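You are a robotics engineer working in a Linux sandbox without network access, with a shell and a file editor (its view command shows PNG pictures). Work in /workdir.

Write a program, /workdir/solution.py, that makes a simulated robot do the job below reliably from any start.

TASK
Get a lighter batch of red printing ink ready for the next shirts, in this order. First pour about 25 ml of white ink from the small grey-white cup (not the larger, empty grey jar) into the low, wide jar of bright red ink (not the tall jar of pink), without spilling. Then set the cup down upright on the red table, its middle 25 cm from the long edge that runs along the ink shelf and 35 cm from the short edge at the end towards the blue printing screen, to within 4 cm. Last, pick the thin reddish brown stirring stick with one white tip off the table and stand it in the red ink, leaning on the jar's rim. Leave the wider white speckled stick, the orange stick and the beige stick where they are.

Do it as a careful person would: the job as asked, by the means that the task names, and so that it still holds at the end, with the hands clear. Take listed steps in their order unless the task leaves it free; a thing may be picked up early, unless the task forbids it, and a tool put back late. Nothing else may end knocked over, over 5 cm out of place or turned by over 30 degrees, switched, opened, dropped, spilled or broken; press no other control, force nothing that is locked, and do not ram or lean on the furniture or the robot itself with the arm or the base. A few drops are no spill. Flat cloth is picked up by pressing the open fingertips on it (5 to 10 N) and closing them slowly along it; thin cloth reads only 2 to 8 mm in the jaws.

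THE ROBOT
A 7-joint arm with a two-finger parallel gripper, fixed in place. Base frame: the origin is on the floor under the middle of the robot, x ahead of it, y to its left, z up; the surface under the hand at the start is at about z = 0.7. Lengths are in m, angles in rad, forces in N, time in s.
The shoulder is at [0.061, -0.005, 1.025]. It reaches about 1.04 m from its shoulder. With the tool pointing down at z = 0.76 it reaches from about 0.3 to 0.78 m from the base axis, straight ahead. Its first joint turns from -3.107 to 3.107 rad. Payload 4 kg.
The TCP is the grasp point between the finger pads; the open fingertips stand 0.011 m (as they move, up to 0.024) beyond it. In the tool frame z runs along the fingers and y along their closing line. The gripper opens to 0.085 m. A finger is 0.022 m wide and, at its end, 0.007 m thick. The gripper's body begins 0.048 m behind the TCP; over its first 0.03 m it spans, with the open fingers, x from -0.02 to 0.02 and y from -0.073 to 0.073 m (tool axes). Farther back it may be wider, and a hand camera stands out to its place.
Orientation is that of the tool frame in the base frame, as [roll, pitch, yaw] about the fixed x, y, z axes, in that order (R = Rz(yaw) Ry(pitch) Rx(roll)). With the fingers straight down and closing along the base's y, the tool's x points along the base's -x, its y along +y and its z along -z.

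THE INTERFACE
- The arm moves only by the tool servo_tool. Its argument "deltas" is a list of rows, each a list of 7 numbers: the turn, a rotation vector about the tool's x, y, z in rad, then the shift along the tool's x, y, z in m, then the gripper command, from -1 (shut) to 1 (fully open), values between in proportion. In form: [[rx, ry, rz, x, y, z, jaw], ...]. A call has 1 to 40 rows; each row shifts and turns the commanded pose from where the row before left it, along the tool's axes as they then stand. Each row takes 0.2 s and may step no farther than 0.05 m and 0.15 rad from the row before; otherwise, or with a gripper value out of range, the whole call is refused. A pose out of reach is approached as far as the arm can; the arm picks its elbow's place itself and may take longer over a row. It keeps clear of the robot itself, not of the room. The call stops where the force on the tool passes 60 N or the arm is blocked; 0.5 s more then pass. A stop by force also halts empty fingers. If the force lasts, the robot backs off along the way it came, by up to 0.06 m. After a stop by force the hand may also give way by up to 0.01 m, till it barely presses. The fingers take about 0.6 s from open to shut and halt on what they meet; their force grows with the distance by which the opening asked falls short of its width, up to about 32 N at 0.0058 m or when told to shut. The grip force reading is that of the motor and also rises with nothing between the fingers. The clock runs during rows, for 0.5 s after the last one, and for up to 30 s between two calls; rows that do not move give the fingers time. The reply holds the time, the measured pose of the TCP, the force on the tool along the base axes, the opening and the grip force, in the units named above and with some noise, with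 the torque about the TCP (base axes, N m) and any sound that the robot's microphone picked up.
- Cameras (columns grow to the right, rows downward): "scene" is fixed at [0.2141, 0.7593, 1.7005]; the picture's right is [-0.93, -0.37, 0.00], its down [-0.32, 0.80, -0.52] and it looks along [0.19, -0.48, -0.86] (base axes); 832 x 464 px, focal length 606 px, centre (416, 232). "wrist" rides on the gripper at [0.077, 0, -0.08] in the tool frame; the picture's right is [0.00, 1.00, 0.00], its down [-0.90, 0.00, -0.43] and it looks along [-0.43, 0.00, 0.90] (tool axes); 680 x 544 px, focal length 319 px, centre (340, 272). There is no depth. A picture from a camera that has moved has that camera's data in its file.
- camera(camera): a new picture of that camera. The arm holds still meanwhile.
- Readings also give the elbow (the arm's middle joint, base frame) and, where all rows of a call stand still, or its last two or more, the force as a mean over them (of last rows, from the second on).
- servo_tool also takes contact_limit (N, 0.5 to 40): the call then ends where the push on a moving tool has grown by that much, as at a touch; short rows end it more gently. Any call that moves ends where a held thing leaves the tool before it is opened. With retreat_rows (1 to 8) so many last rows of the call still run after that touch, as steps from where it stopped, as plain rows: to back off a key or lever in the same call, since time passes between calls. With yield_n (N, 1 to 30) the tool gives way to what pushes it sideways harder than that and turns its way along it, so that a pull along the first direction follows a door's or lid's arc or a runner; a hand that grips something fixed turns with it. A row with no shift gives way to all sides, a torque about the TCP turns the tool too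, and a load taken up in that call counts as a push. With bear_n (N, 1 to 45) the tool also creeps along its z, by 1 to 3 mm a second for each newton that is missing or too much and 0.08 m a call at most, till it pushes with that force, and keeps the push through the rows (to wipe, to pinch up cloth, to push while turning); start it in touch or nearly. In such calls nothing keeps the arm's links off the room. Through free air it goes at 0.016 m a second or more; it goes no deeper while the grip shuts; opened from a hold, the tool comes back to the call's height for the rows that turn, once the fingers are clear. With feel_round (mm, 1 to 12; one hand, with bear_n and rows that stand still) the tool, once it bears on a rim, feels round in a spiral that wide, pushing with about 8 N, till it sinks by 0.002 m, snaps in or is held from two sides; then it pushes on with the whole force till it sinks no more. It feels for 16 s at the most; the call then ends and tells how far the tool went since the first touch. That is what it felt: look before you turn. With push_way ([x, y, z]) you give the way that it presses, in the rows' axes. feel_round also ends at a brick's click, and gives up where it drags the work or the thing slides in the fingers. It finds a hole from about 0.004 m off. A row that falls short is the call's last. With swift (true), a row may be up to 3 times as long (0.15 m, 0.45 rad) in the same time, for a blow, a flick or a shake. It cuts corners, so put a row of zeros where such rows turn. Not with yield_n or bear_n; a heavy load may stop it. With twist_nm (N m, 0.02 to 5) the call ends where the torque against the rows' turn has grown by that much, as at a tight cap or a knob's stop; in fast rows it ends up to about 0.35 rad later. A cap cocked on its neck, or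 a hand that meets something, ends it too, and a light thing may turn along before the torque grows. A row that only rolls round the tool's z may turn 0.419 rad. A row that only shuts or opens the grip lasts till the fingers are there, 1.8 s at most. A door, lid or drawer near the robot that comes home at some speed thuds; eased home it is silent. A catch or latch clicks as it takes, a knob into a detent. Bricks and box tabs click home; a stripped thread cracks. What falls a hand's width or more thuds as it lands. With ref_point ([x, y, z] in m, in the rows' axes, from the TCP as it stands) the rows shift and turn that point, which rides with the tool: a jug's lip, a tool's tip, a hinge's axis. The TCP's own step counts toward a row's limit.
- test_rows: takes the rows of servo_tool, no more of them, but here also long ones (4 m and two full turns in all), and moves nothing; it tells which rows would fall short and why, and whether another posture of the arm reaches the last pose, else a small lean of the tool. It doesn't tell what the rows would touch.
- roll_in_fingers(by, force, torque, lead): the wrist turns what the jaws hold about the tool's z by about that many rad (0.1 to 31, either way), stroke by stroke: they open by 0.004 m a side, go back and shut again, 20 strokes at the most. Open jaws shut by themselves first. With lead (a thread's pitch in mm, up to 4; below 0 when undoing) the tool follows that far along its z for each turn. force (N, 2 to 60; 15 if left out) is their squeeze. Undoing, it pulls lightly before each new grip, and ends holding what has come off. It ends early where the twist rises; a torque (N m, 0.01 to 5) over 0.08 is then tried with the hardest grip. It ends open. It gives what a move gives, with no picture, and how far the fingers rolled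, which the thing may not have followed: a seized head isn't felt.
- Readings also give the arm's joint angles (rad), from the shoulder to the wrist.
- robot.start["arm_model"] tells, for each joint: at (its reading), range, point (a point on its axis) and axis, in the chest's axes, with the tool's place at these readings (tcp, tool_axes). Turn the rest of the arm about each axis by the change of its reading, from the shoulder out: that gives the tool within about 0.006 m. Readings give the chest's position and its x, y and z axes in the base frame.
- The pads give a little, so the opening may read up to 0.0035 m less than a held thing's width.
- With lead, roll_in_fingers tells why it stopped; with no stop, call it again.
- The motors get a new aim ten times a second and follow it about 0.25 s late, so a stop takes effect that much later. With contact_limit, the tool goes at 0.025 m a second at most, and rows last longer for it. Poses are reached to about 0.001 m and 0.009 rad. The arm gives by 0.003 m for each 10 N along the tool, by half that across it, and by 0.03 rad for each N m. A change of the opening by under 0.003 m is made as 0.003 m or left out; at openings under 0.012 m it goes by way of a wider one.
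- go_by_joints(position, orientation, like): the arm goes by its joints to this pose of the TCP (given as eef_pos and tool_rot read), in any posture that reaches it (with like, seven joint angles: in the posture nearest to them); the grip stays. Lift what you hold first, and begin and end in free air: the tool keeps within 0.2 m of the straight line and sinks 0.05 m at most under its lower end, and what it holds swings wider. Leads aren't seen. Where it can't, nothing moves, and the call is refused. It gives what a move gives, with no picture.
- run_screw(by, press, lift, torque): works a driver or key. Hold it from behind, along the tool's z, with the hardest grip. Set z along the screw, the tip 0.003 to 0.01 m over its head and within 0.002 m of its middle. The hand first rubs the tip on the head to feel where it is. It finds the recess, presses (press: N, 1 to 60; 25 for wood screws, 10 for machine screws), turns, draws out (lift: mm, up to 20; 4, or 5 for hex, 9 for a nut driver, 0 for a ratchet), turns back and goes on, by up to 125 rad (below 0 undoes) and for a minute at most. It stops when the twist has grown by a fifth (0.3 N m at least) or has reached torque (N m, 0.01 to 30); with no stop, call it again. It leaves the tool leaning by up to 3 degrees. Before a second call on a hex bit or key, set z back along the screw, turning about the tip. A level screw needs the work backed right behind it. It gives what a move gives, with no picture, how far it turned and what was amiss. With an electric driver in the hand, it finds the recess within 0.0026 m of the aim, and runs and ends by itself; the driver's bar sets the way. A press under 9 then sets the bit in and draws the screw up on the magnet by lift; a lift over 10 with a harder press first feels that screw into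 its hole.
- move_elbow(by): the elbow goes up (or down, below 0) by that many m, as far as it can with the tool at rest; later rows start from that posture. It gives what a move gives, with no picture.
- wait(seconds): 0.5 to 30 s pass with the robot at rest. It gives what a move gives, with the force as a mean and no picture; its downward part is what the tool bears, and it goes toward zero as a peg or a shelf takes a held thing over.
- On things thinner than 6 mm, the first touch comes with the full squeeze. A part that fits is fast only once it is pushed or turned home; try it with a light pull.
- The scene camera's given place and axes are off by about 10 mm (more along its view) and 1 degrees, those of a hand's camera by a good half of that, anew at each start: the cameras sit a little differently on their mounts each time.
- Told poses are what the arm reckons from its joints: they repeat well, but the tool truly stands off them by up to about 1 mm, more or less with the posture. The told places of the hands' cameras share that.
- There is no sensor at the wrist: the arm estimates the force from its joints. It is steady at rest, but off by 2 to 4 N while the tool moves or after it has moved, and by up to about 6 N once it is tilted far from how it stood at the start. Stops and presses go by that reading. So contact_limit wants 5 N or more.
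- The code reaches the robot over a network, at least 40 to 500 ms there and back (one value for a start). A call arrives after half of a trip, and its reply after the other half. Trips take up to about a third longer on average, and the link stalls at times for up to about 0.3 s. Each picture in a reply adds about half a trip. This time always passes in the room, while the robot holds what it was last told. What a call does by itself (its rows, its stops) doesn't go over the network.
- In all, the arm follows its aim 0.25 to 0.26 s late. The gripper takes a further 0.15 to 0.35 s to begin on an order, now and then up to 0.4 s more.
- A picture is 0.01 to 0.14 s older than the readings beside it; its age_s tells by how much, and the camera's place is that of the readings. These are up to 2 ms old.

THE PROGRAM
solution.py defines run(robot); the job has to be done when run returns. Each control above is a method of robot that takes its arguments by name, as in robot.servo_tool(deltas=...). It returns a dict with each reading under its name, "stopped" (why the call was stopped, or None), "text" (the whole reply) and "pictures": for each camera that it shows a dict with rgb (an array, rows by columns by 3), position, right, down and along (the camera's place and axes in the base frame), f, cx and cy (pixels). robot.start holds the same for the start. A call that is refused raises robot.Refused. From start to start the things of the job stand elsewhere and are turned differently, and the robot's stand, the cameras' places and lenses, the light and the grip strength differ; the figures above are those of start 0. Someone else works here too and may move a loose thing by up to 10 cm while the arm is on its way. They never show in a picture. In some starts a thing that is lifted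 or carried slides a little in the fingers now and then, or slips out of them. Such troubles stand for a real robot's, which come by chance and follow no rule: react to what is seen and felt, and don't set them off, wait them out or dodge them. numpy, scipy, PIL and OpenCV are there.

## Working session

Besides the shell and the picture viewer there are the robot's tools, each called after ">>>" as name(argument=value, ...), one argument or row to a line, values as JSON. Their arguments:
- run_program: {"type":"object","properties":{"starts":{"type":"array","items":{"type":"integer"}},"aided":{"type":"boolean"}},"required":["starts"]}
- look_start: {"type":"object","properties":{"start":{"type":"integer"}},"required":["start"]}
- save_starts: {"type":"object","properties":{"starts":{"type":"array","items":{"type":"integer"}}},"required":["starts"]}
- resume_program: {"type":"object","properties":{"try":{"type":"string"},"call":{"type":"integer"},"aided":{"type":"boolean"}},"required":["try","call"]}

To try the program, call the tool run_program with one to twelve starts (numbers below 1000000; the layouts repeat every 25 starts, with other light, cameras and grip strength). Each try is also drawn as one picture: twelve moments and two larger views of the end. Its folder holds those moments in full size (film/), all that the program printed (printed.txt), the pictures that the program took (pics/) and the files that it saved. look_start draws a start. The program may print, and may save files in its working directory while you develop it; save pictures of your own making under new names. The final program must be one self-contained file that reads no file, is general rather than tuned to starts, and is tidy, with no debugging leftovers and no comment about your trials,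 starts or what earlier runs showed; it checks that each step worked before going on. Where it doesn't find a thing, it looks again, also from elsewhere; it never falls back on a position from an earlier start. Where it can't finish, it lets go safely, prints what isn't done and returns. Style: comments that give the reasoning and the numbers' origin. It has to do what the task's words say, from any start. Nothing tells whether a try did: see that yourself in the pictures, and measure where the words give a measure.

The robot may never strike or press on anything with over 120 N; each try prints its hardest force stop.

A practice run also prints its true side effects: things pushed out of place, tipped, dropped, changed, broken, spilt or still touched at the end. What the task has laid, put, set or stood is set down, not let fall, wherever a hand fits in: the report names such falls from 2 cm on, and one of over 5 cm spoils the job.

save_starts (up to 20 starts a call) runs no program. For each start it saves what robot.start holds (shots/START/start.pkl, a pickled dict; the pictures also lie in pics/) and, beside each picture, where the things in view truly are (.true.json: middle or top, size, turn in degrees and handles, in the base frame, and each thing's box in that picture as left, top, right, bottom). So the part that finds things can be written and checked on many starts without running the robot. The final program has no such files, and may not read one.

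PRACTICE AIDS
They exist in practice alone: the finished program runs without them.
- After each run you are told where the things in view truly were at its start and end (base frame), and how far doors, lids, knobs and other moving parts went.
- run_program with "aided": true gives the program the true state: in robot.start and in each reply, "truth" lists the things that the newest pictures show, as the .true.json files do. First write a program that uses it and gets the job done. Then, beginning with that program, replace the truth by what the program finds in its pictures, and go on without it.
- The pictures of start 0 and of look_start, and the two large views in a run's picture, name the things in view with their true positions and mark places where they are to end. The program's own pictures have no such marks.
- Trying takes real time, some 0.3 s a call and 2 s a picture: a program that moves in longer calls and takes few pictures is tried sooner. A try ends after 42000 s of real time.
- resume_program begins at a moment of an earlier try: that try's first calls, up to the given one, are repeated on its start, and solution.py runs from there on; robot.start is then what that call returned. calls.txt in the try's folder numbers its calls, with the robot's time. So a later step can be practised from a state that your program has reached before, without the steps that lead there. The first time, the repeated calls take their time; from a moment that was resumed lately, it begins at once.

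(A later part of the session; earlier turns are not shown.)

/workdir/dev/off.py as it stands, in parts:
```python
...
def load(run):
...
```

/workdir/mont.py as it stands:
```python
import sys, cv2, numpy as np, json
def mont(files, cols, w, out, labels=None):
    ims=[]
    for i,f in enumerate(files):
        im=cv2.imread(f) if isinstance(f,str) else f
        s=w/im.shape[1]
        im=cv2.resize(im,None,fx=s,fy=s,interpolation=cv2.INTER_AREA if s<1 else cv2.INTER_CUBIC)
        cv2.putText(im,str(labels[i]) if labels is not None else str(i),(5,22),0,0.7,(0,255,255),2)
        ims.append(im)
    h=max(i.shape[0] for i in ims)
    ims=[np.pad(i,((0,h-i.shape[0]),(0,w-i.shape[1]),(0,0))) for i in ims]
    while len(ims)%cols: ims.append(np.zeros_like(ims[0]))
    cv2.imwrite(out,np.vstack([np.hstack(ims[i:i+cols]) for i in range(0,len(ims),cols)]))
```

```bash
cd /workdir; for s in 0 7; do grep check_cup runs/012_start$s/trace.txt | cut -c1-120; done
```

```text
[87.2] check_cup: ('hold', [-0.0, 0.4, -16.7], 'ink', [0.5, 0.9, -56.8], 'w', 0.0795, 18.8, ([0.6, -0.9, 0.2], 0))
[91.3] check_cup: ('hold', [-0.1, 0.5, -16.6], 'ink', [0.7, 0.7, -57.3], 'w', 0.0795, 19.5, ([0.2, 0.1, 0.1], 0))
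[97.6] check_cup: ('hold', [-0.9, 0.0, -16.6], 'ink', [-0.7, 0.3, -56.9], 'w', 0.0795, 18.9, ([0.9, -0.2, 0.4], 0))
[101.9] check_cup: ('hold', [-1.1, 0.0, -16.6], 'ink', [-0.8, 0.2, -56.4], 'w', 0.0795, 18.7, ([0.9, -0.2, 0.6], 0))
[111.2] check_cup: ('hold', [-1.2, 0.2, -16.2], 'ink', [-0.5, 0.0, -56.7], 'w', 0.0795, 19.2, ([1.2, -0.3, -0.6], 0))
[115.2] check_cup: ('hold', [-1.2, 0.2, -16.2], 'ink', [-0.5, 0.1, -56.8], 'w', 0.0795, 18.9, ([1.3, -0.4, -0.6], 0))
[141.8] check_cup: ('hold', [-1.1, 0.1, -16.3], 'ink', [-0.4, -0.4, -71.1], 'w', 0.0795, 18.4, ([0.3, -0.1, -0.1], 0))
[145.6] check_cup: ('hold', [-1.1, 0.1, -16.4], 'ink', None, 'w', 0.0795, 18.6, ([0.3, -0.1, -0.1], 0))
[149.5] check_cup: ('hold', [-1.1, 0.1, -16.3], 'ink', [-0.6, -0.3, -71.0], 'w', 0.0795, 17.9, ([0.3, -0.1, -0.1], 0))
[177.7] check_cup: ('hold', [-1.5, 0.2, -16.5], 'ink', [0.7, 0.8, -75.0], 'w', 0.0795, 18.4, ([0.9, -1.0, -0.4], 1))
[181.7] check_cup: ('hold', [-1.5, 0.2, -16.4], 'ink', None, 'w', 0.0795, 18.5, ([0.8, -1.0, -0.4], 1))
[185.6] check_cup: ('hold', [-1.5, 0.2, -16.4], 'ink', None, 'w', 0.0795, 18.5, ([0.8, -1.0, -0.4], 1))
[191.3] check_cup: ('hold', [-0.1, 0.4, -16.2], 'ink', [1.9, -0.1, -80.2], 'w', 0.0795, 18.3, ([0.5, -0.6, -0.1], 0))
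[194.4] check_cup: ('hold', [-0.6, 0.6, -16.4], 'ink', [2.9, 1.0, -74.3], 'w', 0.0795, 18.5, ([0.7, -0.1, -0.3], 1))
[86.7] check_cup: ('hold', [-0.6, 0.9, -16.5], 'ink', [-0.7, 0.8, -54.5], 'w', 0.0779, 19.6, ([-0.1, -0.3, 0.1], 0))
[90.5] check_cup: ('hold', [-0.8, 1.0, -16.3], 'ink', [-0.6, 0.7, -54.6], 'w', 0.0779, 18.8, ([0.2, 0.3, 0.3], 0))
[93.4] check_cup: ('hold', [-0.3, 0.7, -16.3], 'ink', [-0.7, 1.1, -53.9], 'w', 0.0779, 19.3, ([-0.4, 0.3, -0.0], 0))
[97.4] check_cup: ('hold', [-0.5, 0.8, -16.3], 'ink', [-0.8, 0.9, -54.3], 'w', 0.0779, 18.8, ([0.7, 0.3, 0.0], 0))
[106.1] check_cup: ('hold', [-0.8, 0.7, -16.4], 'ink', [-0.2, 1.0, -54.0], 'w', 0.0779, 19.3, ([0.4, 0.4, -0.3], 0))
[109.8] check_cup: ('hold', [-0.9, 0.7, -16.4], 'ink', [-0.6, 0.7, -53.6], 'w', 0.0779, 19.0, ([0.4, 0.4, -0.3], 0))
[130.0] check_cup: ('hold', [-0.6, 0.6, -16.2], 'ink', [1.2, -0.4, -73.9], 'w', 0.0779, 17.1, ([0.6, 0.6, 0.5], 0))
[133.6] check_cup: ('hold', [-0.7, 0.6, -16.1], 'ink', [1.1, -0.4, -74.0], 'w', 0.0779, 16.9, ([0.7, 0.6, 0.4], 0))
[137.3] check_cup: ('hold', [-0.7, 0.6, -16.1], 'ink', [0.4, -1.3, -69.5], 'w', 0.0779, 17.6, ([0.7, 0.6, 0.4], 0))
[163.3] check_cup: ('hold', [-1.0, 1.0, -16.3], 'ink', None, 'w', 0.0779, 17.0, ([0.2, 0.4, -0.1], 0))
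[167.0] check_cup: ('hold', [-0.9, 0.9, -16.4], 'ink', [-0.2, 0.1, -78.7], 'w', 0.0779, 17.1, ([0.2, 0.5, -0.0], 0))
[170.6] check_cup: ('hold', [-0.9, 0.8, -16.4], 'ink', None, 'w', 0.0779, 17.5, ([0.2, 0.5, 0.0], 0))
[174.9] check_cup: ('hold', [-0.5, 0.9, -16.5], 'ink', [0.8, -0.2, -79.3], 'w', 0.0779, 19.2, ([0.7, 0.3, 0.7], 1))
[178.0] check_cup: ('hold', [-0.4, 0.8, -16.4], 'ink', [1.2, -0.3, -79.2], 'w', 0.0779, 18.5, ([0.3, 0.7, 0.1], 0))
```

```bash
cd /workdir && python - <<'EOF'
import pickle
from mont import mont
ims=[];lab=[]
for run in ('012_start0','012_start7'):
    L=pickle.load(open(f'runs/{run}/log.pkl','rb'))
    P=[(t,p['rgb'][...,::-1].copy()) for t,d in L for c,p in d.get('pictures',{}).items()]
    k=[i for i,(t,_) in enumerate(P) if t.endswith('_pour/look')]
    print([(i,t[-22:]) for i,(t,_) in enumerate(P)][k[0]-3:])
    for i in (k[0]-2,k[0],k[0]+3,k[1],k[1]+2,len(P)-3):
        ims.append(P[i][1][150:544,140:540].copy()); lab.append(f'{run[-1]}:{i}')
mont(ims,4,480,'v/a.png',lab)
EOF
```

```text
[(22, 'r/level/check_cup/look'), (23, 'r/level/check_cup/look'), (24, 'pour/confirm/look/look'), (25, 'pt/<lambda>/_pour/look'), (26, 'r/level/check_cup/look'), (27, 'r/level/check_cup/look'), (28, 'r/level/check_cup/look'), (29, 'pour/confirm/look/look'), (30, 'pt/<lambda>/_pour/look'), (31, 'r/level/check_cup/look'), (32, 'r/level/check_cup/look'), (33, 'r/level/check_cup/look'), (34, 'up_down/check_cup/look'), (35, 'up_down/check_cup/look'), (36, 'at/look_from/look/look'), (37, 'at/look_from/look/look')]
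[(22, 'r/level/check_cup/look'), (23, 'r/level/check_cup/look'), (24, 'pour/confirm/look/look'), (25, 'pt/<lambda>/_pour/look'), (26, 'r/level/check_cup/look'), (27, 'r/level/check_cup/look'), (28, 'r/level/check_cup/look'), (29, 'pour/confirm/look/look'), (30, 'pt/<lambda>/_pour/look'), (31, 'r/level/check_cup/look'), (32, 'r/level/check_cup/look'), (33, 'r/level/check_cup/look'), (34, 'up_down/check_cup/look'), (35, 'up_down/check_cup/look'), (36, 'at/look_from/look/look'), (37, 'at/look_from/look/look')]
```

View /workdir/v/a.png

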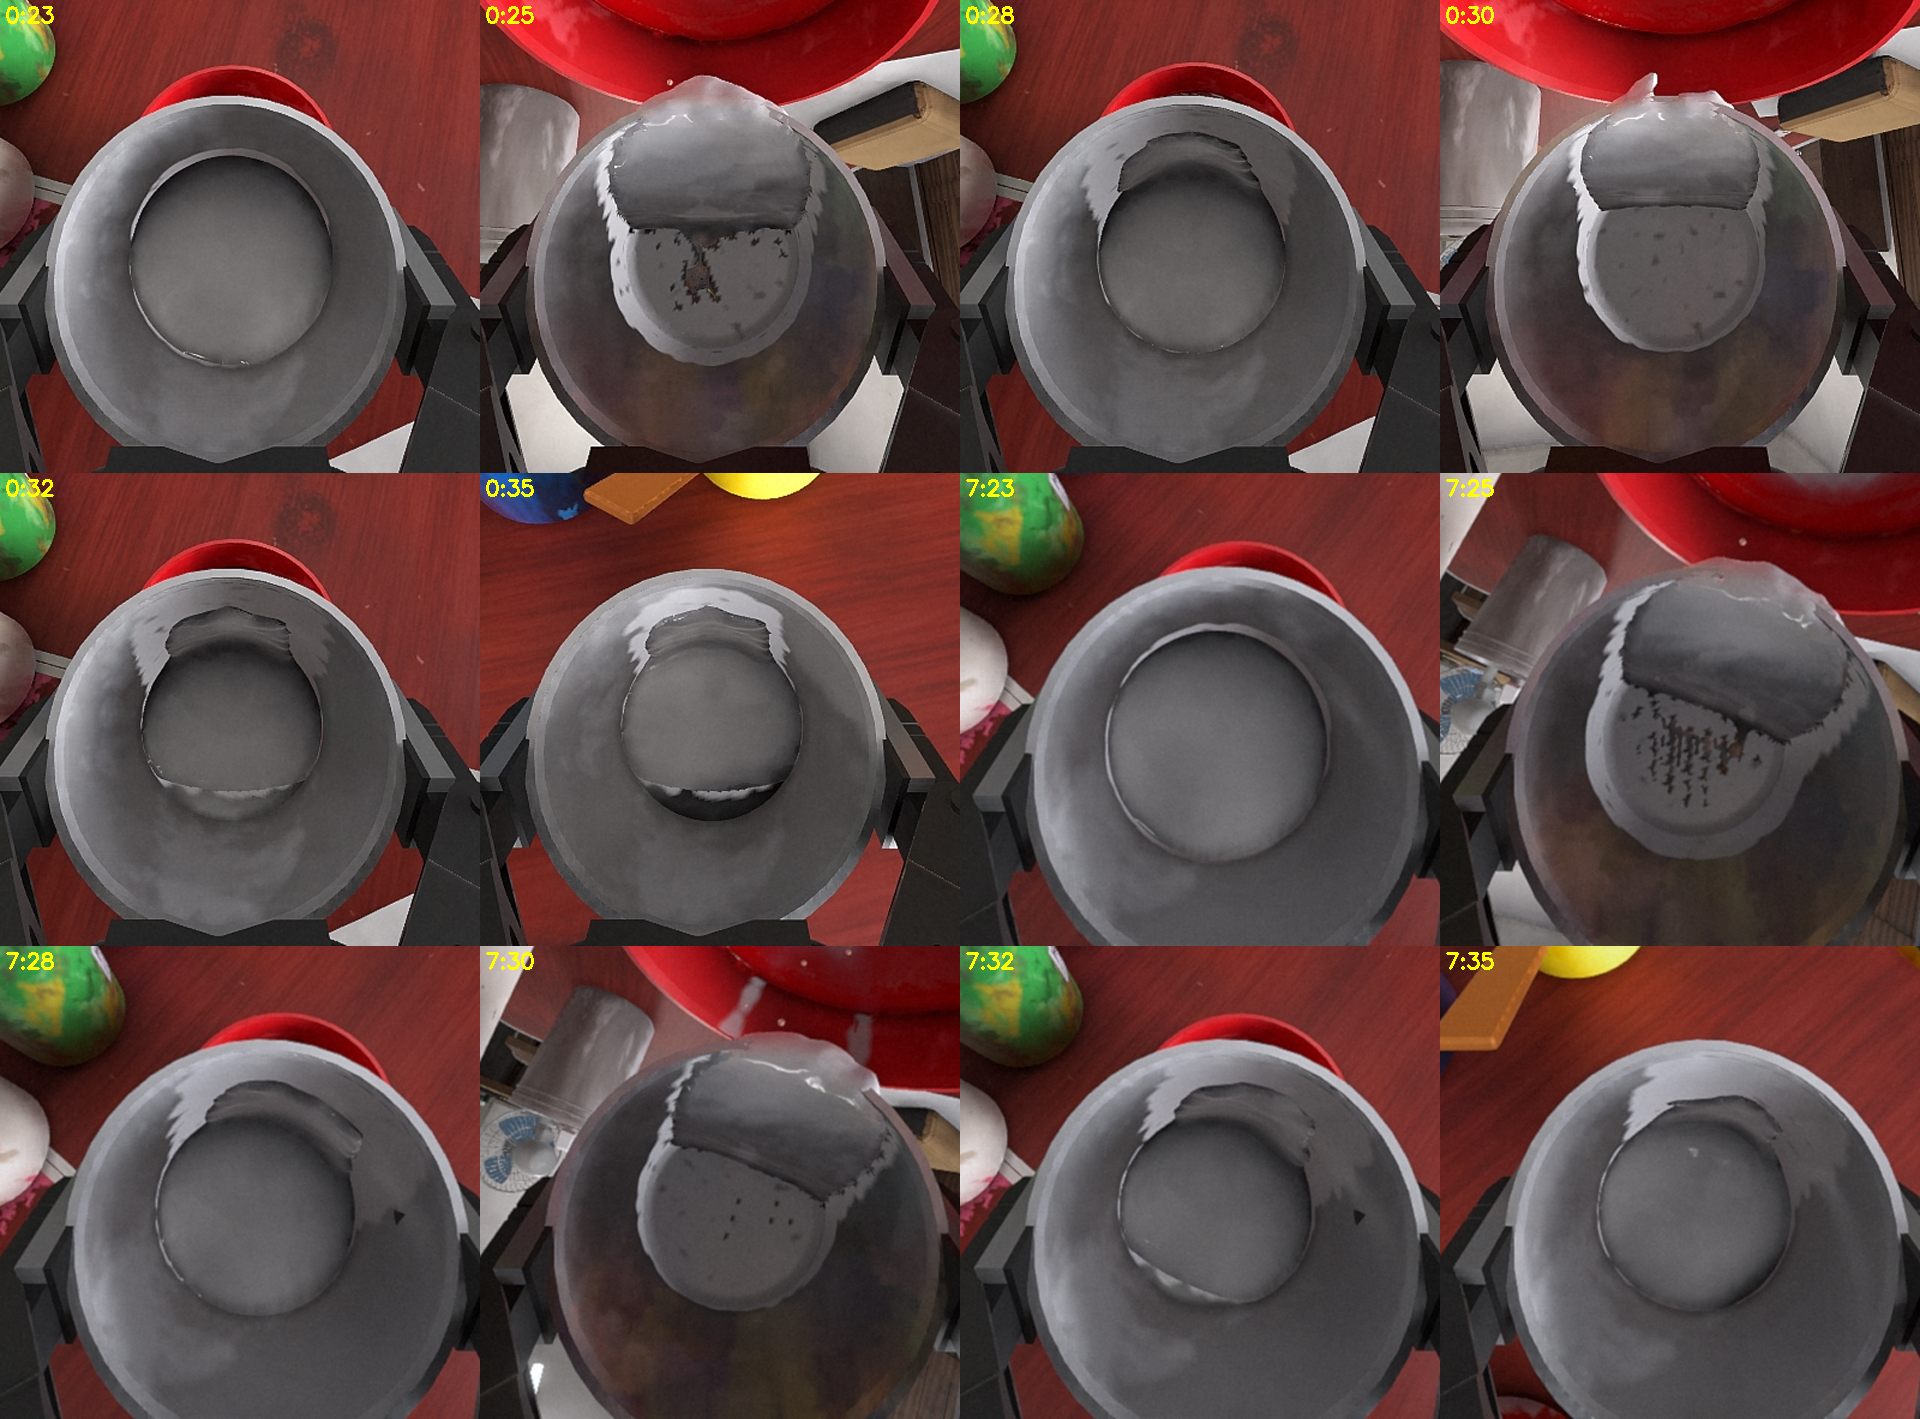

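```bash
cd /workdir && ls && wc -l src/*.py dev/*.py && cat src/a_head.py src/b_view.py
```

```text
__pycache__
dev
mk.sh
mont.py
pics
runs
shots
show.py
solution.py
src
start0
t1.py
t10.py
t11.py
t12.py
t13.py
t14.py
t15.py
t16.py
t17.py
t18.py
t2.py
t3.py
t4.py
t5.py
t6.py
t7.py
t8.py
t9.py
tr.py
v
  114 src/a_head.py
  301 src/b_view.py
  158 src/c_sense.py
  126 src/d_arm.py
  479 src/e_job.py
   45 dev/base.py
   22 dev/e1.py
   41 dev/e2.py
   41 dev/e3.py
   42 dev/e4.py
   23 dev/e5.py
    5 dev/ed.py
   24 dev/off.py
   25 dev/vis0.py
   70 dev/wrap.py
   25 dev/x_cal.py
    4 dev/x_survey.py
   24 dev/x_weigh.py
 1569 total
"""Pour 25 ml of white ink into the red ink, set the cup down, stand the stick in the jar.

All things are found with the hand camera. Its mounting error is solved for from several
views of the two rims, because the open jaws clear the cup by only 2 mm a side.
Lengths are in m, in the base frame, unless a name or comment says otherwise.
"""
from collections import namedtuple
from functools import cached_property

import cv2
import numpy as np
from scipy import ndimage
from scipy.optimize import least_squares
from scipy.spatial.transform import Rotation

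rad = np.radians
UP = np.array([0.0, 0.0, 1.0])

# From the task's words.
TABLE_Z = 0.70
DOSE_ML = 25.0
FROM_SHELF_EDGE = 0.25
FROM_SCREEN_EDGE = 0.35

# The things' own measures: outer radius of the rim and its height over the table.
Vessel = namedtuple("Vessel", "name radius height")
CUP = Vessel("cup", 0.041, 0.094)
JAR = Vessel("red jar", 0.056, 0.085)
CUP_BORE = 0.0385          # inner radius
JAR_BORE = 0.054           # inner radius at the rim
JAR_FLOOR = 0.004          # inner floor over the table
CUP_DEPTH = 0.09           # inner floor under the rim
STICK_LENGTH = 0.215
STICK_TIP = 0.085          # length of its white part
STICK_WIDTH = 0.011
STICK_THICKNESS = 0.004
TABLE_TRIM = 0.012         # pale metal strip round the red top
TABLE_HANDLE = 0.013       # the carrying handle widens the outline at a short edge

Pose = namedtuple("Pose", "place axes")      # axes: a frame's x, y and z as columns


class Retry(Exception):
    """A step went wrong in a way that a fresh look and another go may mend."""


class GiveUp(Exception):
    """A step cannot be finished; the message says why."""


def unit(vector):
    return vector / np.linalg.norm(vector)


def heading(angle):
    """Level unit vectors at these angles from the base's x."""
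    return np.stack([np.cos(angle), np.sin(angle), np.zeros_like(angle, float)], -1)


def bearing(vector):
    return np.arctan2(vector[1], vector[0])


def wrap(angle):
    return (angle + np.pi) % (2 * np.pi) - np.pi


def at_height(point, z):
    return np.array([point[0], point[1], z])


def level_distance(a, b):
    return np.hypot(a[0] - b[0], a[1] - b[1])


def tool_axes(way, lean):
    """Tool axes with the camera's side towards `way`, the fingers swung that way by `lean`."""
    x = np.cos(lean) * heading(way) + np.sin(lean) * UP
    z = np.sin(lean) * heading(way) - np.cos(lean) * UP
    return np.column_stack([x, np.cross(z, x), z])


def turn(rotation_vector):
    return Rotation.from_rotvec(rotation_vector).as_matrix()


def tipped(towards, angle):
    """The turn that tips an upright thing over towards this bearing."""
    return turn(angle * heading(towards + np.pi / 2))


def shifted(pose, shift):
    return Pose(pose.place + shift, pose.axes)


def raised(pose, z):
    return Pose(at_height(pose.place, max(pose.place[2], z)), pose.axes)


def relative(pose, frame):
    """`pose` as seen from `frame`."""
    return Pose((pose.place - frame.place) @ frame.axes, frame.axes.T @ pose.axes)


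def between(poses, step, angle):
    """The path through these poses, after the first, in steps of at most this length and angle."""
    path = []
    for start, end in zip(poses, poses[1:]):
        shift = end.place - start.place
        twist = Rotation.from_matrix(end.axes @ start.axes.T).as_rotvec()
        count = int(max(np.linalg.norm(shift) / step, np.linalg.norm(twist) / angle) - 1e-6) + 1
        path += [Pose(start.place + share * shift, turn(share * twist) @ start.axes)
                 for share in np.arange(1, count + 1) / count]
    return path
# ---------------------------------------------------------------- pictures

class View:
    """One picture with its camera. `mount` is the camera's error (shift and turn in its own
    axes); hand views share one array, so a better estimate improves the earlier ones too."""

    def __init__(self, picture, mount):
        self.rgb = np.asarray(picture["rgb"], np.float32)
        self.told_place = np.array(picture["position"], float)
        axes = np.column_stack([picture["right"], picture["down"], picture["along"]])
        self.told_axes = Rotation.from_matrix(axes).as_matrix()
        self.focal = picture["f"]
        self.middle = np.array([picture["cx"], picture["cy"]]) - 0.5
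        self.mount = mount
        self.open = np.ones(self.rgb.shape[:2], np.float32)   # 0 where the hand is in the way

    def pose(self, mount=None):
        mount = self.mount if mount is None else mount
        return (self.told_place + self.told_axes @ mount[:3],
                self.told_axes @ Rotation.from_rotvec(mount[3:]).as_matrix())

    def project(self, points):
        place, axes = self.pose()
        local = (points - place) @ axes
        return self.middle + self.focal * local[..., :2] / np.maximum(local[..., 2:], 1e-3)

    def rays(self, pixels, mount=None):
        place, axes = self.pose(mount)
        flat = (pixels - self.middle) / self.focal
        return place, np.concatenate([flat, np.ones_like(flat[..., :1])], -1) @ axes.T

    def cast(self, pixels, z, mount=None):
        """Where these pixels' rays meet the level plane at height z."""
        place, rays = self.rays(pixels, mount)
        return place + rays * (z - place[2]) / np.minimum(rays[..., 2:], -1e-3)

    def sample(self, image, points):
        """The image at a two-dimensional array of points; 0 outside the picture."""
        pixels = np.clip(self.project(points), -9, 9999).astype(np.float32)
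        return cv2.remap(image, pixels, None, cv2.INTER_LINEAR)

    def sees(self, points):
        return self.sample(self.open, points) > 0.99

    def hide(self, points):
        """Mark the outline of these points as covered."""
        pixels = np.clip(self.project(points), -3000, 3000).astype(np.int32)
        cv2.fillConvexPoly(self.open, cv2.convexHull(pixels), 0)

    @cached_property
    def tints(self):
        """Redness and yellowness as logarithms of colour ratios, which shade leaves alone."""
        red, green, blue = np.log(cv2.GaussianBlur(self.rgb, (0, 0), 0.7) + 1).transpose(2, 0, 1)
        return red - (green + blue) / 2, green - blue

    def table_mask(self):
        # The red top has redness 0.6 to 1.25 (less in glare) and yellowness near 0.13 of that.
        # Red ink is far redder, pink has negative yellowness, wood and orange have much more.
        redness, yellowness = self.tints
        excess = yellowness - 0.13 * redness
        mask = (redness > 0.35) & (redness < 1.45) & (excess > -0.1) & (excess < 0.2)
        return (mask & (self.rgb[..., 0] > 40)).astype(np.float32)


def level_grid(middle, half, cell, z, axes=np.eye(3)):
    """Points of a level grid; its first index runs along axes[0], its second along axes[1]."""
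    first, second = (np.arange(-h, h + cell / 2, cell) for h in np.broadcast_to(half, 2))
    return at_height(middle, z) + first[:, None, None] * axes[0] + second[None, :, None] * axes[1]


def disk(radius):
    return cv2.getStructuringElement(cv2.MORPH_ELLIPSE, (2 * radius + 1, 2 * radius + 1))


def correlate(image, kernel):
    return cv2.filter2D(image.astype(np.float32), -1, kernel.astype(np.float32),
                        borderType=cv2.BORDER_CONSTANT)


# ---------------------------------------------------------------- the table

class Table:
    """The red top as a rectangle. axes[0] runs along it, axes[1] across it away from the robot."""

    def __init__(self, views):
        cell = 0.005
        grid = level_grid(np.zeros(2), 1.3, cell, TABLE_Z)
        red, outline = np.zeros((2, *grid.shape[:2]), bool)
        for view in views:
            # In one picture the trim parts the top from other reddish things, which are
            # narrower than 7 cm or cover less than 20 by 20 cm.
            mask = (view.sample(view.table_mask(), grid) > 0.5).astype(np.uint8)
            labels, _ = ndimage.label(cv2.morphologyEx(mask, cv2.MORPH_OPEN, disk(7)))
            top = (labels > 0) & (np.bincount(labels.ravel())[labels] * cell ** 2 > 0.04)
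            red |= top
            outline |= top & ~ndimage.binary_erosion(top) & ndimage.binary_erosion(view.sees(grid), disk(3))
        if not red.any():
            raise Retry("the red table is not in view")
        points = grid[red]

        def sharpness(angle):
            """Seen along the table's edges, the outline's points pile up."""
            offsets = grid[outline] @ heading(angle + np.array([0, np.pi / 2])).T
            piles = [np.histogram(each, np.arange(-2, 2, 0.001))[0].astype(float) for each in offsets.T]
            return (ndimage.gaussian_filter1d(piles, 4) ** 2).sum()

        def spans(angle):
            low, high = np.percentile(points @ heading(angle + np.array([0, np.pi / 2])).T,
                                      [0.2, 99.8], axis=0)
            return low - TABLE_TRIM, high + TABLE_TRIM

        angle = max(rad(np.arange(0, 90, 0.25)), key=sharpness)
        low, high = spans(angle)
        if (high - low)[1] > (high - low)[0]:
            angle += np.pi / 2
        if points.mean(0) @ heading(angle + np.pi / 2) < 0:
            angle += np.pi
        low, high = spans(angle)
        self.axes = heading(angle + np.array([0, np.pi / 2]))
        self.middle = at_height((low + high) / 2 @ self.axes, TABLE_Z)
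        self.half = (high - low) / 2
        self.direction = bearing(np.median(points, axis=0))

    def point(self, along, across):
        return self.middle + along * self.axes[0] + across * self.axes[1]

    def settle_edge(self, views, axis, side):
        """Move one edge to where red gives way to the pale trim; False if no view shows that."""
        outward, sideways = side * self.axes[axis], self.axes[1 - axis]
        cell, reach = 0.002, 0.12
        grid = level_grid(self.middle + self.half[axis] * outward,
                          (reach, self.half[1 - axis] - 0.06), cell, TABLE_Z, (outward, sideways))
        steps = np.zeros(grid.shape[:2], bool)
        for view in views:
            red = view.sample(view.table_mask(), grid) > 0.5
            pale = view.sees(grid) & (view.sample(view.tints[0], grid) < 0.25)
            green = view.sample(view.rgb[..., 1], grid)
            steps[3:-2] |= red[:-5] & red[2:-3] & ~red[3:-2] & pale[5:] & (green[5:] > 1.3 * green[:-5])
        length = ndimage.maximum_filter1d(steps, 3, axis=0).sum(1) * cell
        if length.max() < 0.15:        # a jar's outline never runs straight for that long
            return False
        shift = length.argmax() * cell - reach + TABLE_TRIM
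        self.half[axis] += shift / 2
        self.middle = self.middle + outward * shift / 2
        return True

    def screen_end(self, views):
        """+1 or -1: the end of axes[0] with the printing screen, a large even patch of sky
        blue (the blue jar is darker, the floor greyer, the rags are ragged); 0 if unseen."""
        best, end = 0, 0
        for view in views:
            redness, yellowness = view.tints
            green = view.rgb[..., 1]
            rough = cv2.blur(abs(green - cv2.GaussianBlur(green, (0, 0), 2)), (7, 7))
            blue = (redness < -0.18) & (redness > -0.8) & (yellowness < -0.08) & (yellowness > -0.4)
            blue = (blue & (green > 70) & (rough < 3)).astype(np.uint8)
            labels, count = ndimage.label(cv2.morphologyEx(blue, cv2.MORPH_OPEN, disk(5)))
            for label in range(1, count + 1):
                pixels = np.argwhere(labels == label)[:, ::-1]
                along = (view.cast(pixels.mean(0), TABLE_Z) - self.middle) @ self.axes[0]
                if len(pixels) > max(best, 600) and abs(along) > self.half[0]:
                    best, end = len(pixels), int(np.sign(along))
        return end


# ---------------------------------------------------------------- rims

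def rim_scores(view, vessel, grid, cell):
    """For each grid point, how well the vessel's mouth fits there (0 to 1), and the share of
    its rim that is in sight. It needs edges along a ring of its radius, and its colour inside."""
    patch = np.log(view.sample(view.rgb, grid) + 30)
    seen = cv2.erode(view.sees(grid).astype(np.uint8), disk(1))
    first, second = (ndimage.gaussian_filter(patch, (1, 1, 0), order=order)
                     for order in ((1, 0, 0), (0, 1, 0)))
    # Doubling the edge's angle makes light-to-dark and dark-to-light count alike.
    twice = ((first + 1j * second) ** 2).sum(-1) / ((first ** 2 + second ** 2).sum(-1) + 0.03 ** 2)
    reach = int(vessel.radius / cell) + 3
    steps = np.arange(-reach, reach + 1) * cell
    offsets = steps[:, None] + 1j * steps[None]
    ring = np.exp(-0.5 * ((abs(offsets) - vessel.radius) / 0.0015) ** 2)
    ring /= ring.sum()
    share = correlate(seen, ring)
    edges = (correlate(twice.real * seen, ring * np.cos(2 * np.angle(offsets)))
             + correlate(twice.imag * seen, ring * np.sin(2 * np.angle(offsets))))

    inside = abs(offsets) < vessel.radius - 0.004

    def part(colour):
        return (correlate(view.sample(colour.astype(np.float32), grid) * seen, inside)
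                / (correlate(seen, inside) + 1))

    redness, yellowness = view.tints
    if vessel is CUP:
        colour = part((abs(redness) < 0.2) & (abs(yellowness) < 0.15) & (view.rgb[..., 1] > 45)) ** 2
    else:
        # Glare and white ink may bleach much of the red ink. The jar's inner wall has a
        # redness over 2.1, which nothing in the pink jar reaches.
        red = yellowness < 0.12
        colour = (np.minimum(part(red & (redness > 1.2)) / 0.35, 1)
                  * np.minimum(0.4 + part(red & (redness > 2.1)) / 0.1, 1))
    return np.clip(edges, 0, 1) / np.maximum(share, 0.5) * colour, share


def rim_candidates(views, vessel, middle, half, axes=np.eye(3)):
    """Likely places of the rim's middle, best first. Only at its true height do views agree."""
    cell = 0.002
    grid = level_grid(middle, np.add(half, vessel.radius), cell, TABLE_Z + vessel.height, axes)
    total, weight = 0, 0.3
    for view in views:
        score, share = rim_scores(view, vessel, grid, cell)
        # Until the camera's mounting error is known, views may disagree by about 1 cm.
        slack = disk(5 if len(views) > 1 else 0)
        total, weight = total + cv2.dilate(score, slack) * (share > 0.6), weight + (share > 0.6)
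    score = cv2.GaussianBlur((total / weight).astype(np.float32), (0, 0), 2 if len(views) > 1 else 0.5)
    peaks = np.argwhere((score == ndimage.maximum_filter(score, 41)) & (score > 0.15))
    return [(score[i, j], grid[i, j]) for i, j in sorted(peaks, key=lambda p: -score[tuple(p)])[:3]]


def rim_contrast(view, vessel):
    """An image in which the rim is brighter than whatever lies behind it."""
    red, green, blue = view.rgb.transpose(2, 0, 1)
    return (green + blue) / 2 if vessel is CUP else red - green / 2


def strongest_fall(view, image, points):
    """Along each row of points, the pixel where the image falls most steeply, and how steeply."""
    fall = -ndimage.gaussian_filter1d(view.sample(image, points), 3, axis=1, order=1)
    index = fall.argmax(1)
    rows = np.arange(len(points))
    return view.project(points[rows, index]), fall[rows, index]


Rim = namedtuple("Rim", "view pixels middle radius")


def trace_rim(view, vessel, guess):
    """Fit the rim's outer edge near `guess`, at its height; None if no clean circle is there."""
    circle = np.array([guess[0], guess[1], vessel.radius])
    for width in (0.006, 0.003):
        middle = at_height(circle, guess[2])
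        outward = heading(rad(np.arange(0, 360, 3.0)))
        # Where the camera looks at the outer wall, the rim has no clean outline.
        outward = outward[outward @ (view.pose()[0] - middle) < vessel.radius + 0.01]
        points = middle + (circle[2] + np.linspace(-width, width, 61))[:, None] * outward[:, None]
        points = points[view.sees(points).all(1)]
        if len(points) < 35:
            return None
        pixels, _ = strongest_fall(view, rim_contrast(view, vessel), points)
        found = view.cast(pixels, guess[2])[:, :2]

        def misses(c):
            return np.append(np.linalg.norm(found - c[:2], axis=1) - c[2], c[2] - vessel.radius)

        circle = least_squares(misses, circle, loss="cauchy", f_scale=0.0005).x
    good = abs(misses(circle)[:-1]) < 0.0008
    if good.mean() < 0.6 or abs(circle[2] / vessel.radius - 1) > 0.1:
        return None
    return Rim(view, pixels[good], at_height(circle, guess[2]), circle[2])


def find_rim(view, vessel, near, half=0.13):
    """The rim within `half` of `near`; the default covers a thing that was moved by 10 cm."""
    for score, place in rim_candidates([view], vessel, near, half):
        rim = trace_rim(view, vessel, at_height(place, near[2])) if score > 0.25 else None
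        if rim:
            return rim
    return None


def solve_mount(sightings):
    """The hand camera's mounting error, from each vessel's rims as seen from several sides.
    Returns it, and for each vessel its rim's middle and the median miss of each sighting."""
    def misses(x):
        return {vessel: [np.linalg.norm((rim.view.cast(rim.pixels, c[2], x[:6]) - c[:3])[:, :2], axis=1) - c[3]
                         for rim in rims]
                for (vessel, rims), c in zip(sightings.items(), x[6:].reshape(-1, 4))}

    start = np.concatenate([np.zeros(6)] + [[*rims[-1].middle[:2], TABLE_Z + vessel.height, vessel.radius]
                                            for vessel, rims in sightings.items()])
    # The told error is some 6 mm and 0.6 degrees; an edge point is good to about 0.4 mm.
    spread = np.array([0.006] * 3 + [0.012] * 3 + [1, 1, 0.002, 0.001] * len(sightings))
    x = least_squares(lambda x: np.concatenate(sum(misses(x).values(), []) + [0.0004 * (x - start) / spread]),
                      start, loss="soft_l1", f_scale=0.0004, x_scale=0.001).x
    return (x[:6], dict(zip(sightings, x[6:].reshape(-1, 4)[:, :3])),
            {vessel: [np.median(abs(m)) for m in each] for vessel, each in misses(x).items()})


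def hide_hand(view, place, axes, opening):
    """Mark the fingers and the palm in a hand view, from the gripper's told measures."""
    def box(half_x, ys, z):
        return [(x, y, z) for x in (-half_x, half_x) for y in ys]

    tip = 0.026 - 0.15 * opening
    parts = [box(0.023, (-0.075, 0.075), -0.046) + box(0.023, (-0.075, 0.075), -0.06)]
    for side in (-1, 1):
        parts.append(box(0.013, side * (opening / 2 + np.array([-0.002, 0.01])), tip)
                     + box(0.021, side * (opening / 2 + np.array([-0.008, 0.035])), -0.04))
    for part in parts:
        view.hide(place + np.array(part) @ axes.T)
```

```bash
cd /workdir && cat src/c_sense.py
```

```text
# ---------------------------------------------------------------- the cup in the hand

def trace_ink(view, rim):
    """The middle of the ink's surface in the upright cup under the camera; None if unclear.
    The ink meets the wall in a thin dark line, a circle whose size in the picture gives its depth."""
    outward = heading(rad(np.arange(0, 360, 4.0)))
    image = np.log(cv2.GaussianBlur(view.rgb.mean(-1), (0, 0), 1) + 20)

    def edge_strength(depth):
        middles = level_grid(rim, 0.01, 0.0005, rim[2] - depth).reshape(-1, 1, 3)
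        rise = (view.sample(image, middles + (CUP_BORE + 0.0007) * outward)
                - view.sample(image, middles + (CUP_BORE - 0.0007) * outward))
        score = np.tanh(rise / 0.1).mean(1)
        return score.max(), middles[score.argmax(), 0]

    _, middle = max(map(edge_strength, np.arange(0.015, CUP_DEPTH, 0.001)), key=lambda e: e[0])
    points = middle + (CUP_BORE + np.linspace(-0.0015, 0.0015, 31))[:, None] * outward[:, None]
    pixels, _ = strongest_fall(view, -image, points)

    def misses(c):
        return np.linalg.norm((view.cast(pixels, c[2]) - c)[:, :2], axis=1) - CUP_BORE

    middle = least_squares(misses, middle, loss="cauchy", f_scale=0.0002, x_scale=0.001).x
    return middle if np.mean(abs(misses(middle)) < 0.0004) > 0.45 else None


def brim_tilt(ml):
    """The tilt at which this much of a runny liquid would just reach the cup's lip."""
    across = np.linspace(-CUP_BORE, CUP_BORE, 201)
    tilts = rad(np.arange(89, 0, -0.5))
    depths = np.maximum(CUP_DEPTH - np.outer(np.tan(tilts), CUP_BORE - across), 0)
    volumes = depths @ (2 * np.sqrt(CUP_BORE ** 2 - across ** 2)) * (across[1] - across[0])
    return np.interp(ml, volumes * 1e6, tilts)


# ---------------------------------------------------------------- the stick

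def strip_contrast(view, starts, ends):
    """For each strip from start to end, how much more green it reflects than its two sides
    (a log ratio), and its redness. The reddish brown wood is twice as green as the table."""
    starts, ends = np.atleast_2d(starts, ends)
    points = starts[:, None] + np.linspace(0, 1, 25)[:, None] * (ends - starts)[:, None]
    across = np.cross(ends - starts, UP)[:, None]
    across *= STICK_WIDTH / np.linalg.norm(across, axis=-1, keepdims=True)
    green = np.log(cv2.GaussianBlur(view.rgb[..., 1], (0, 0), 0.7) + 10)
    left, inner_left, inner_right, right = (view.sample(green, points + share * across)
                                            for share in (-0.85, -0.2, 0.2, 0.85))
    contrast = np.minimum(inner_left, inner_right) - np.maximum(left, right)
    return (np.median(contrast * view.sees(points), axis=1),
            np.median(view.sample(view.tints[0], points), axis=1))


def looks_brown(contrast, redness):
    return (contrast > 0.12) & (redness > 0.3) & (redness < 1.1)


def find_stick(view, middle, half, axes=np.eye(3)):
    """The stick lying on the table, as a frame at the end of its white tip with x pointing out
    of that end; None if unseen. The speckled stick is twice as wide and has no brown part."""
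    cell, top = 0.001, TABLE_Z + STICK_THICKNESS
    grid = level_grid(middle, half, cell, top, axes)
    green = view.sample(view.rgb[..., 1], grid)
    pale = (green > 120) & (view.sample(view.tints[0], grid) < 0.22) & view.sees(grid)
    labels, _ = ndimage.label(pale)
    for label, box in enumerate(ndimage.find_objects(labels), 1):
        points = grid[box][labels[box] == label]
        if not 0.5 < len(points) * cell ** 2 / (STICK_TIP * STICK_WIDTH) < 1.5:
            continue
        centre = points.mean(0)
        line = np.linalg.eigh(np.cov(points.T))[1][:, -1]
        if abs(np.ptp(points @ line) - STICK_TIP) > 0.012:
            continue
        for way in (bearing(line), bearing(-line)):
            tip = centre + np.ptp(points @ line) / 2 * heading(way)
            # The brown part has to carry on behind the white; it also sharpens the direction.
            ways = way + rad(np.arange(-4, 4.1, 0.25))
            contrast, redness = strip_contrast(view, centre - 0.05 * heading(ways),
                                               centre - 0.14 * heading(ways))
            if looks_brown(contrast, redness).any():
                way = np.average(ways, weights=np.maximum(contrast - contrast.max() / 2, 0))
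                return Pose(at_height(tip, TABLE_Z), turn(way * UP))
    return None


def stick_lies_at(view, stick):
    """Whether the stick lies within about 7 mm of this frame, judged by the piece that the
    camera sees from just over the grip: where the brown wood turns white."""
    ahead = stick.axes[:, 0]
    marks = (stick.place - STICK_TIP * ahead + STICK_THICKNESS * UP
             + np.linspace(-0.005, 0.005, 11)[:, None] * stick.axes[:, 1])
    brown = looks_brown(*strip_contrast(view, marks - 0.003 * ahead, marks - 0.011 * ahead))
    contrast, redness = strip_contrast(view, marks + 0.003 * ahead, marks + 0.011 * ahead)
    return bool((brown & (contrast > 0.5) & (redness < 0.22)).any())


def stick_leans_in(view, rim, way):
    """Whether the stick, its foot towards `way`, covers the jar's red wall and goes on over the
    rim. Outside it may be brighter or darker than what lies under it."""
    side, skew = (a.ravel() for a in np.meshgrid(way + np.pi + rad(np.arange(-30, 31, 1.0)),
                                                 rad(np.arange(-30, 31, 2.0))))
    rest = rim + JAR_BORE * heading(side) + STICK_THICKNESS * UP
    rising = np.cos(STICK_SLOPE) * heading(side + skew) + np.sin(STICK_SLOPE) * UP
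    on_wall = strip_contrast(view, rest - 0.008 * rising, rest + 0.002 * rising)
    contrast, redness = strip_contrast(view, rest + 0.005 * rising, rest + 0.06 * rising)
    return bool((looks_brown(*on_wall) & looks_brown(abs(contrast), redness)).any())


# ---------------------------------------------------------------- free space

class Room:
    """How far points are from the things on the table. A spot is free if some picture shows
    the red top behind it."""

    CELL = 0.01
    TALLEST = 0.25

    def __init__(self, table, views, left_out):
        flat = level_grid(table.middle, table.half + 0.15, self.CELL, TABLE_Z, table.axes)
        levels = np.arange(45)
        spots = flat.reshape(-1, 1, 3) + self.CELL * levels[:, None] * UP
        free = np.tile(levels * self.CELL >= self.TALLEST, (len(spots), 1))
        for view in views:
            red = cv2.medianBlur((view.table_mask() > 0).astype(np.uint8), 5)
            margin = view.sample(cv2.distanceTransform(red, cv2.DIST_L2, 3), spots)
            place, axes = view.pose()
            free |= margin * ((spots - place) @ axes[:, 2]) / view.focal > self.CELL / 2
        taken = ~free.reshape(*flat.shape[:2], -1)
        for middle, radius in left_out:
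            taken[np.linalg.norm((flat - middle)[..., :2], axis=-1) < radius + 0.02] = False
        offsets = (flat - table.middle) @ table.axes.T
        taken &= (abs(offsets) < table.half - 0.02).all(-1)[..., None]

        # No picture clears the space right over a thing's middle, so each thing gets the
        # height of the lowest quarter of its columns. Jars widen by a cell on the way up.
        columns = np.logical_and.accumulate(taken, axis=2).sum(2)
        things, count = ndimage.label(ndimage.binary_opening(columns > 0, disk(2)))
        tops = np.array([0] + [np.percentile(columns[things == n], 25) for n in range(1, count + 1)])
        solid = levels < ndimage.grey_dilation(tops[things], size=3)[..., None]

        # Sticks lean up to 7 cm out of jars; they hang together with them, lower than 15 cm.
        tall = solid[..., 8]
        near = ndimage.binary_dilation(tall, disk(7))[..., None] & (levels > 5) & (levels < 15)
        solid = ndimage.binary_propagation(solid & tall[..., None], np.ones((3, 3, 3)), taken & near) | solid
        solid[offsets[..., 1] > table.half[1]] = True        # the shelf's side
        self.distance = ndimage.distance_transform_edt(~solid) * self.CELL
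        self.corner, self.axes = flat[0, 0], np.vstack([table.axes, UP])

    def gap(self, points):
        cells = (points - self.corner) @ self.axes.T / self.CELL
        return ndimage.map_coordinates(self.distance, np.moveaxis(cells, -1, 0), order=1,
                                       mode="nearest")


def vessel_gap(points, vessel, rim):
    beside = np.linalg.norm((points - rim)[..., :2], axis=-1) - vessel.radius
    return np.hypot(np.maximum(beside, 0), np.maximum(points[..., 2] - rim[2], 0))
```

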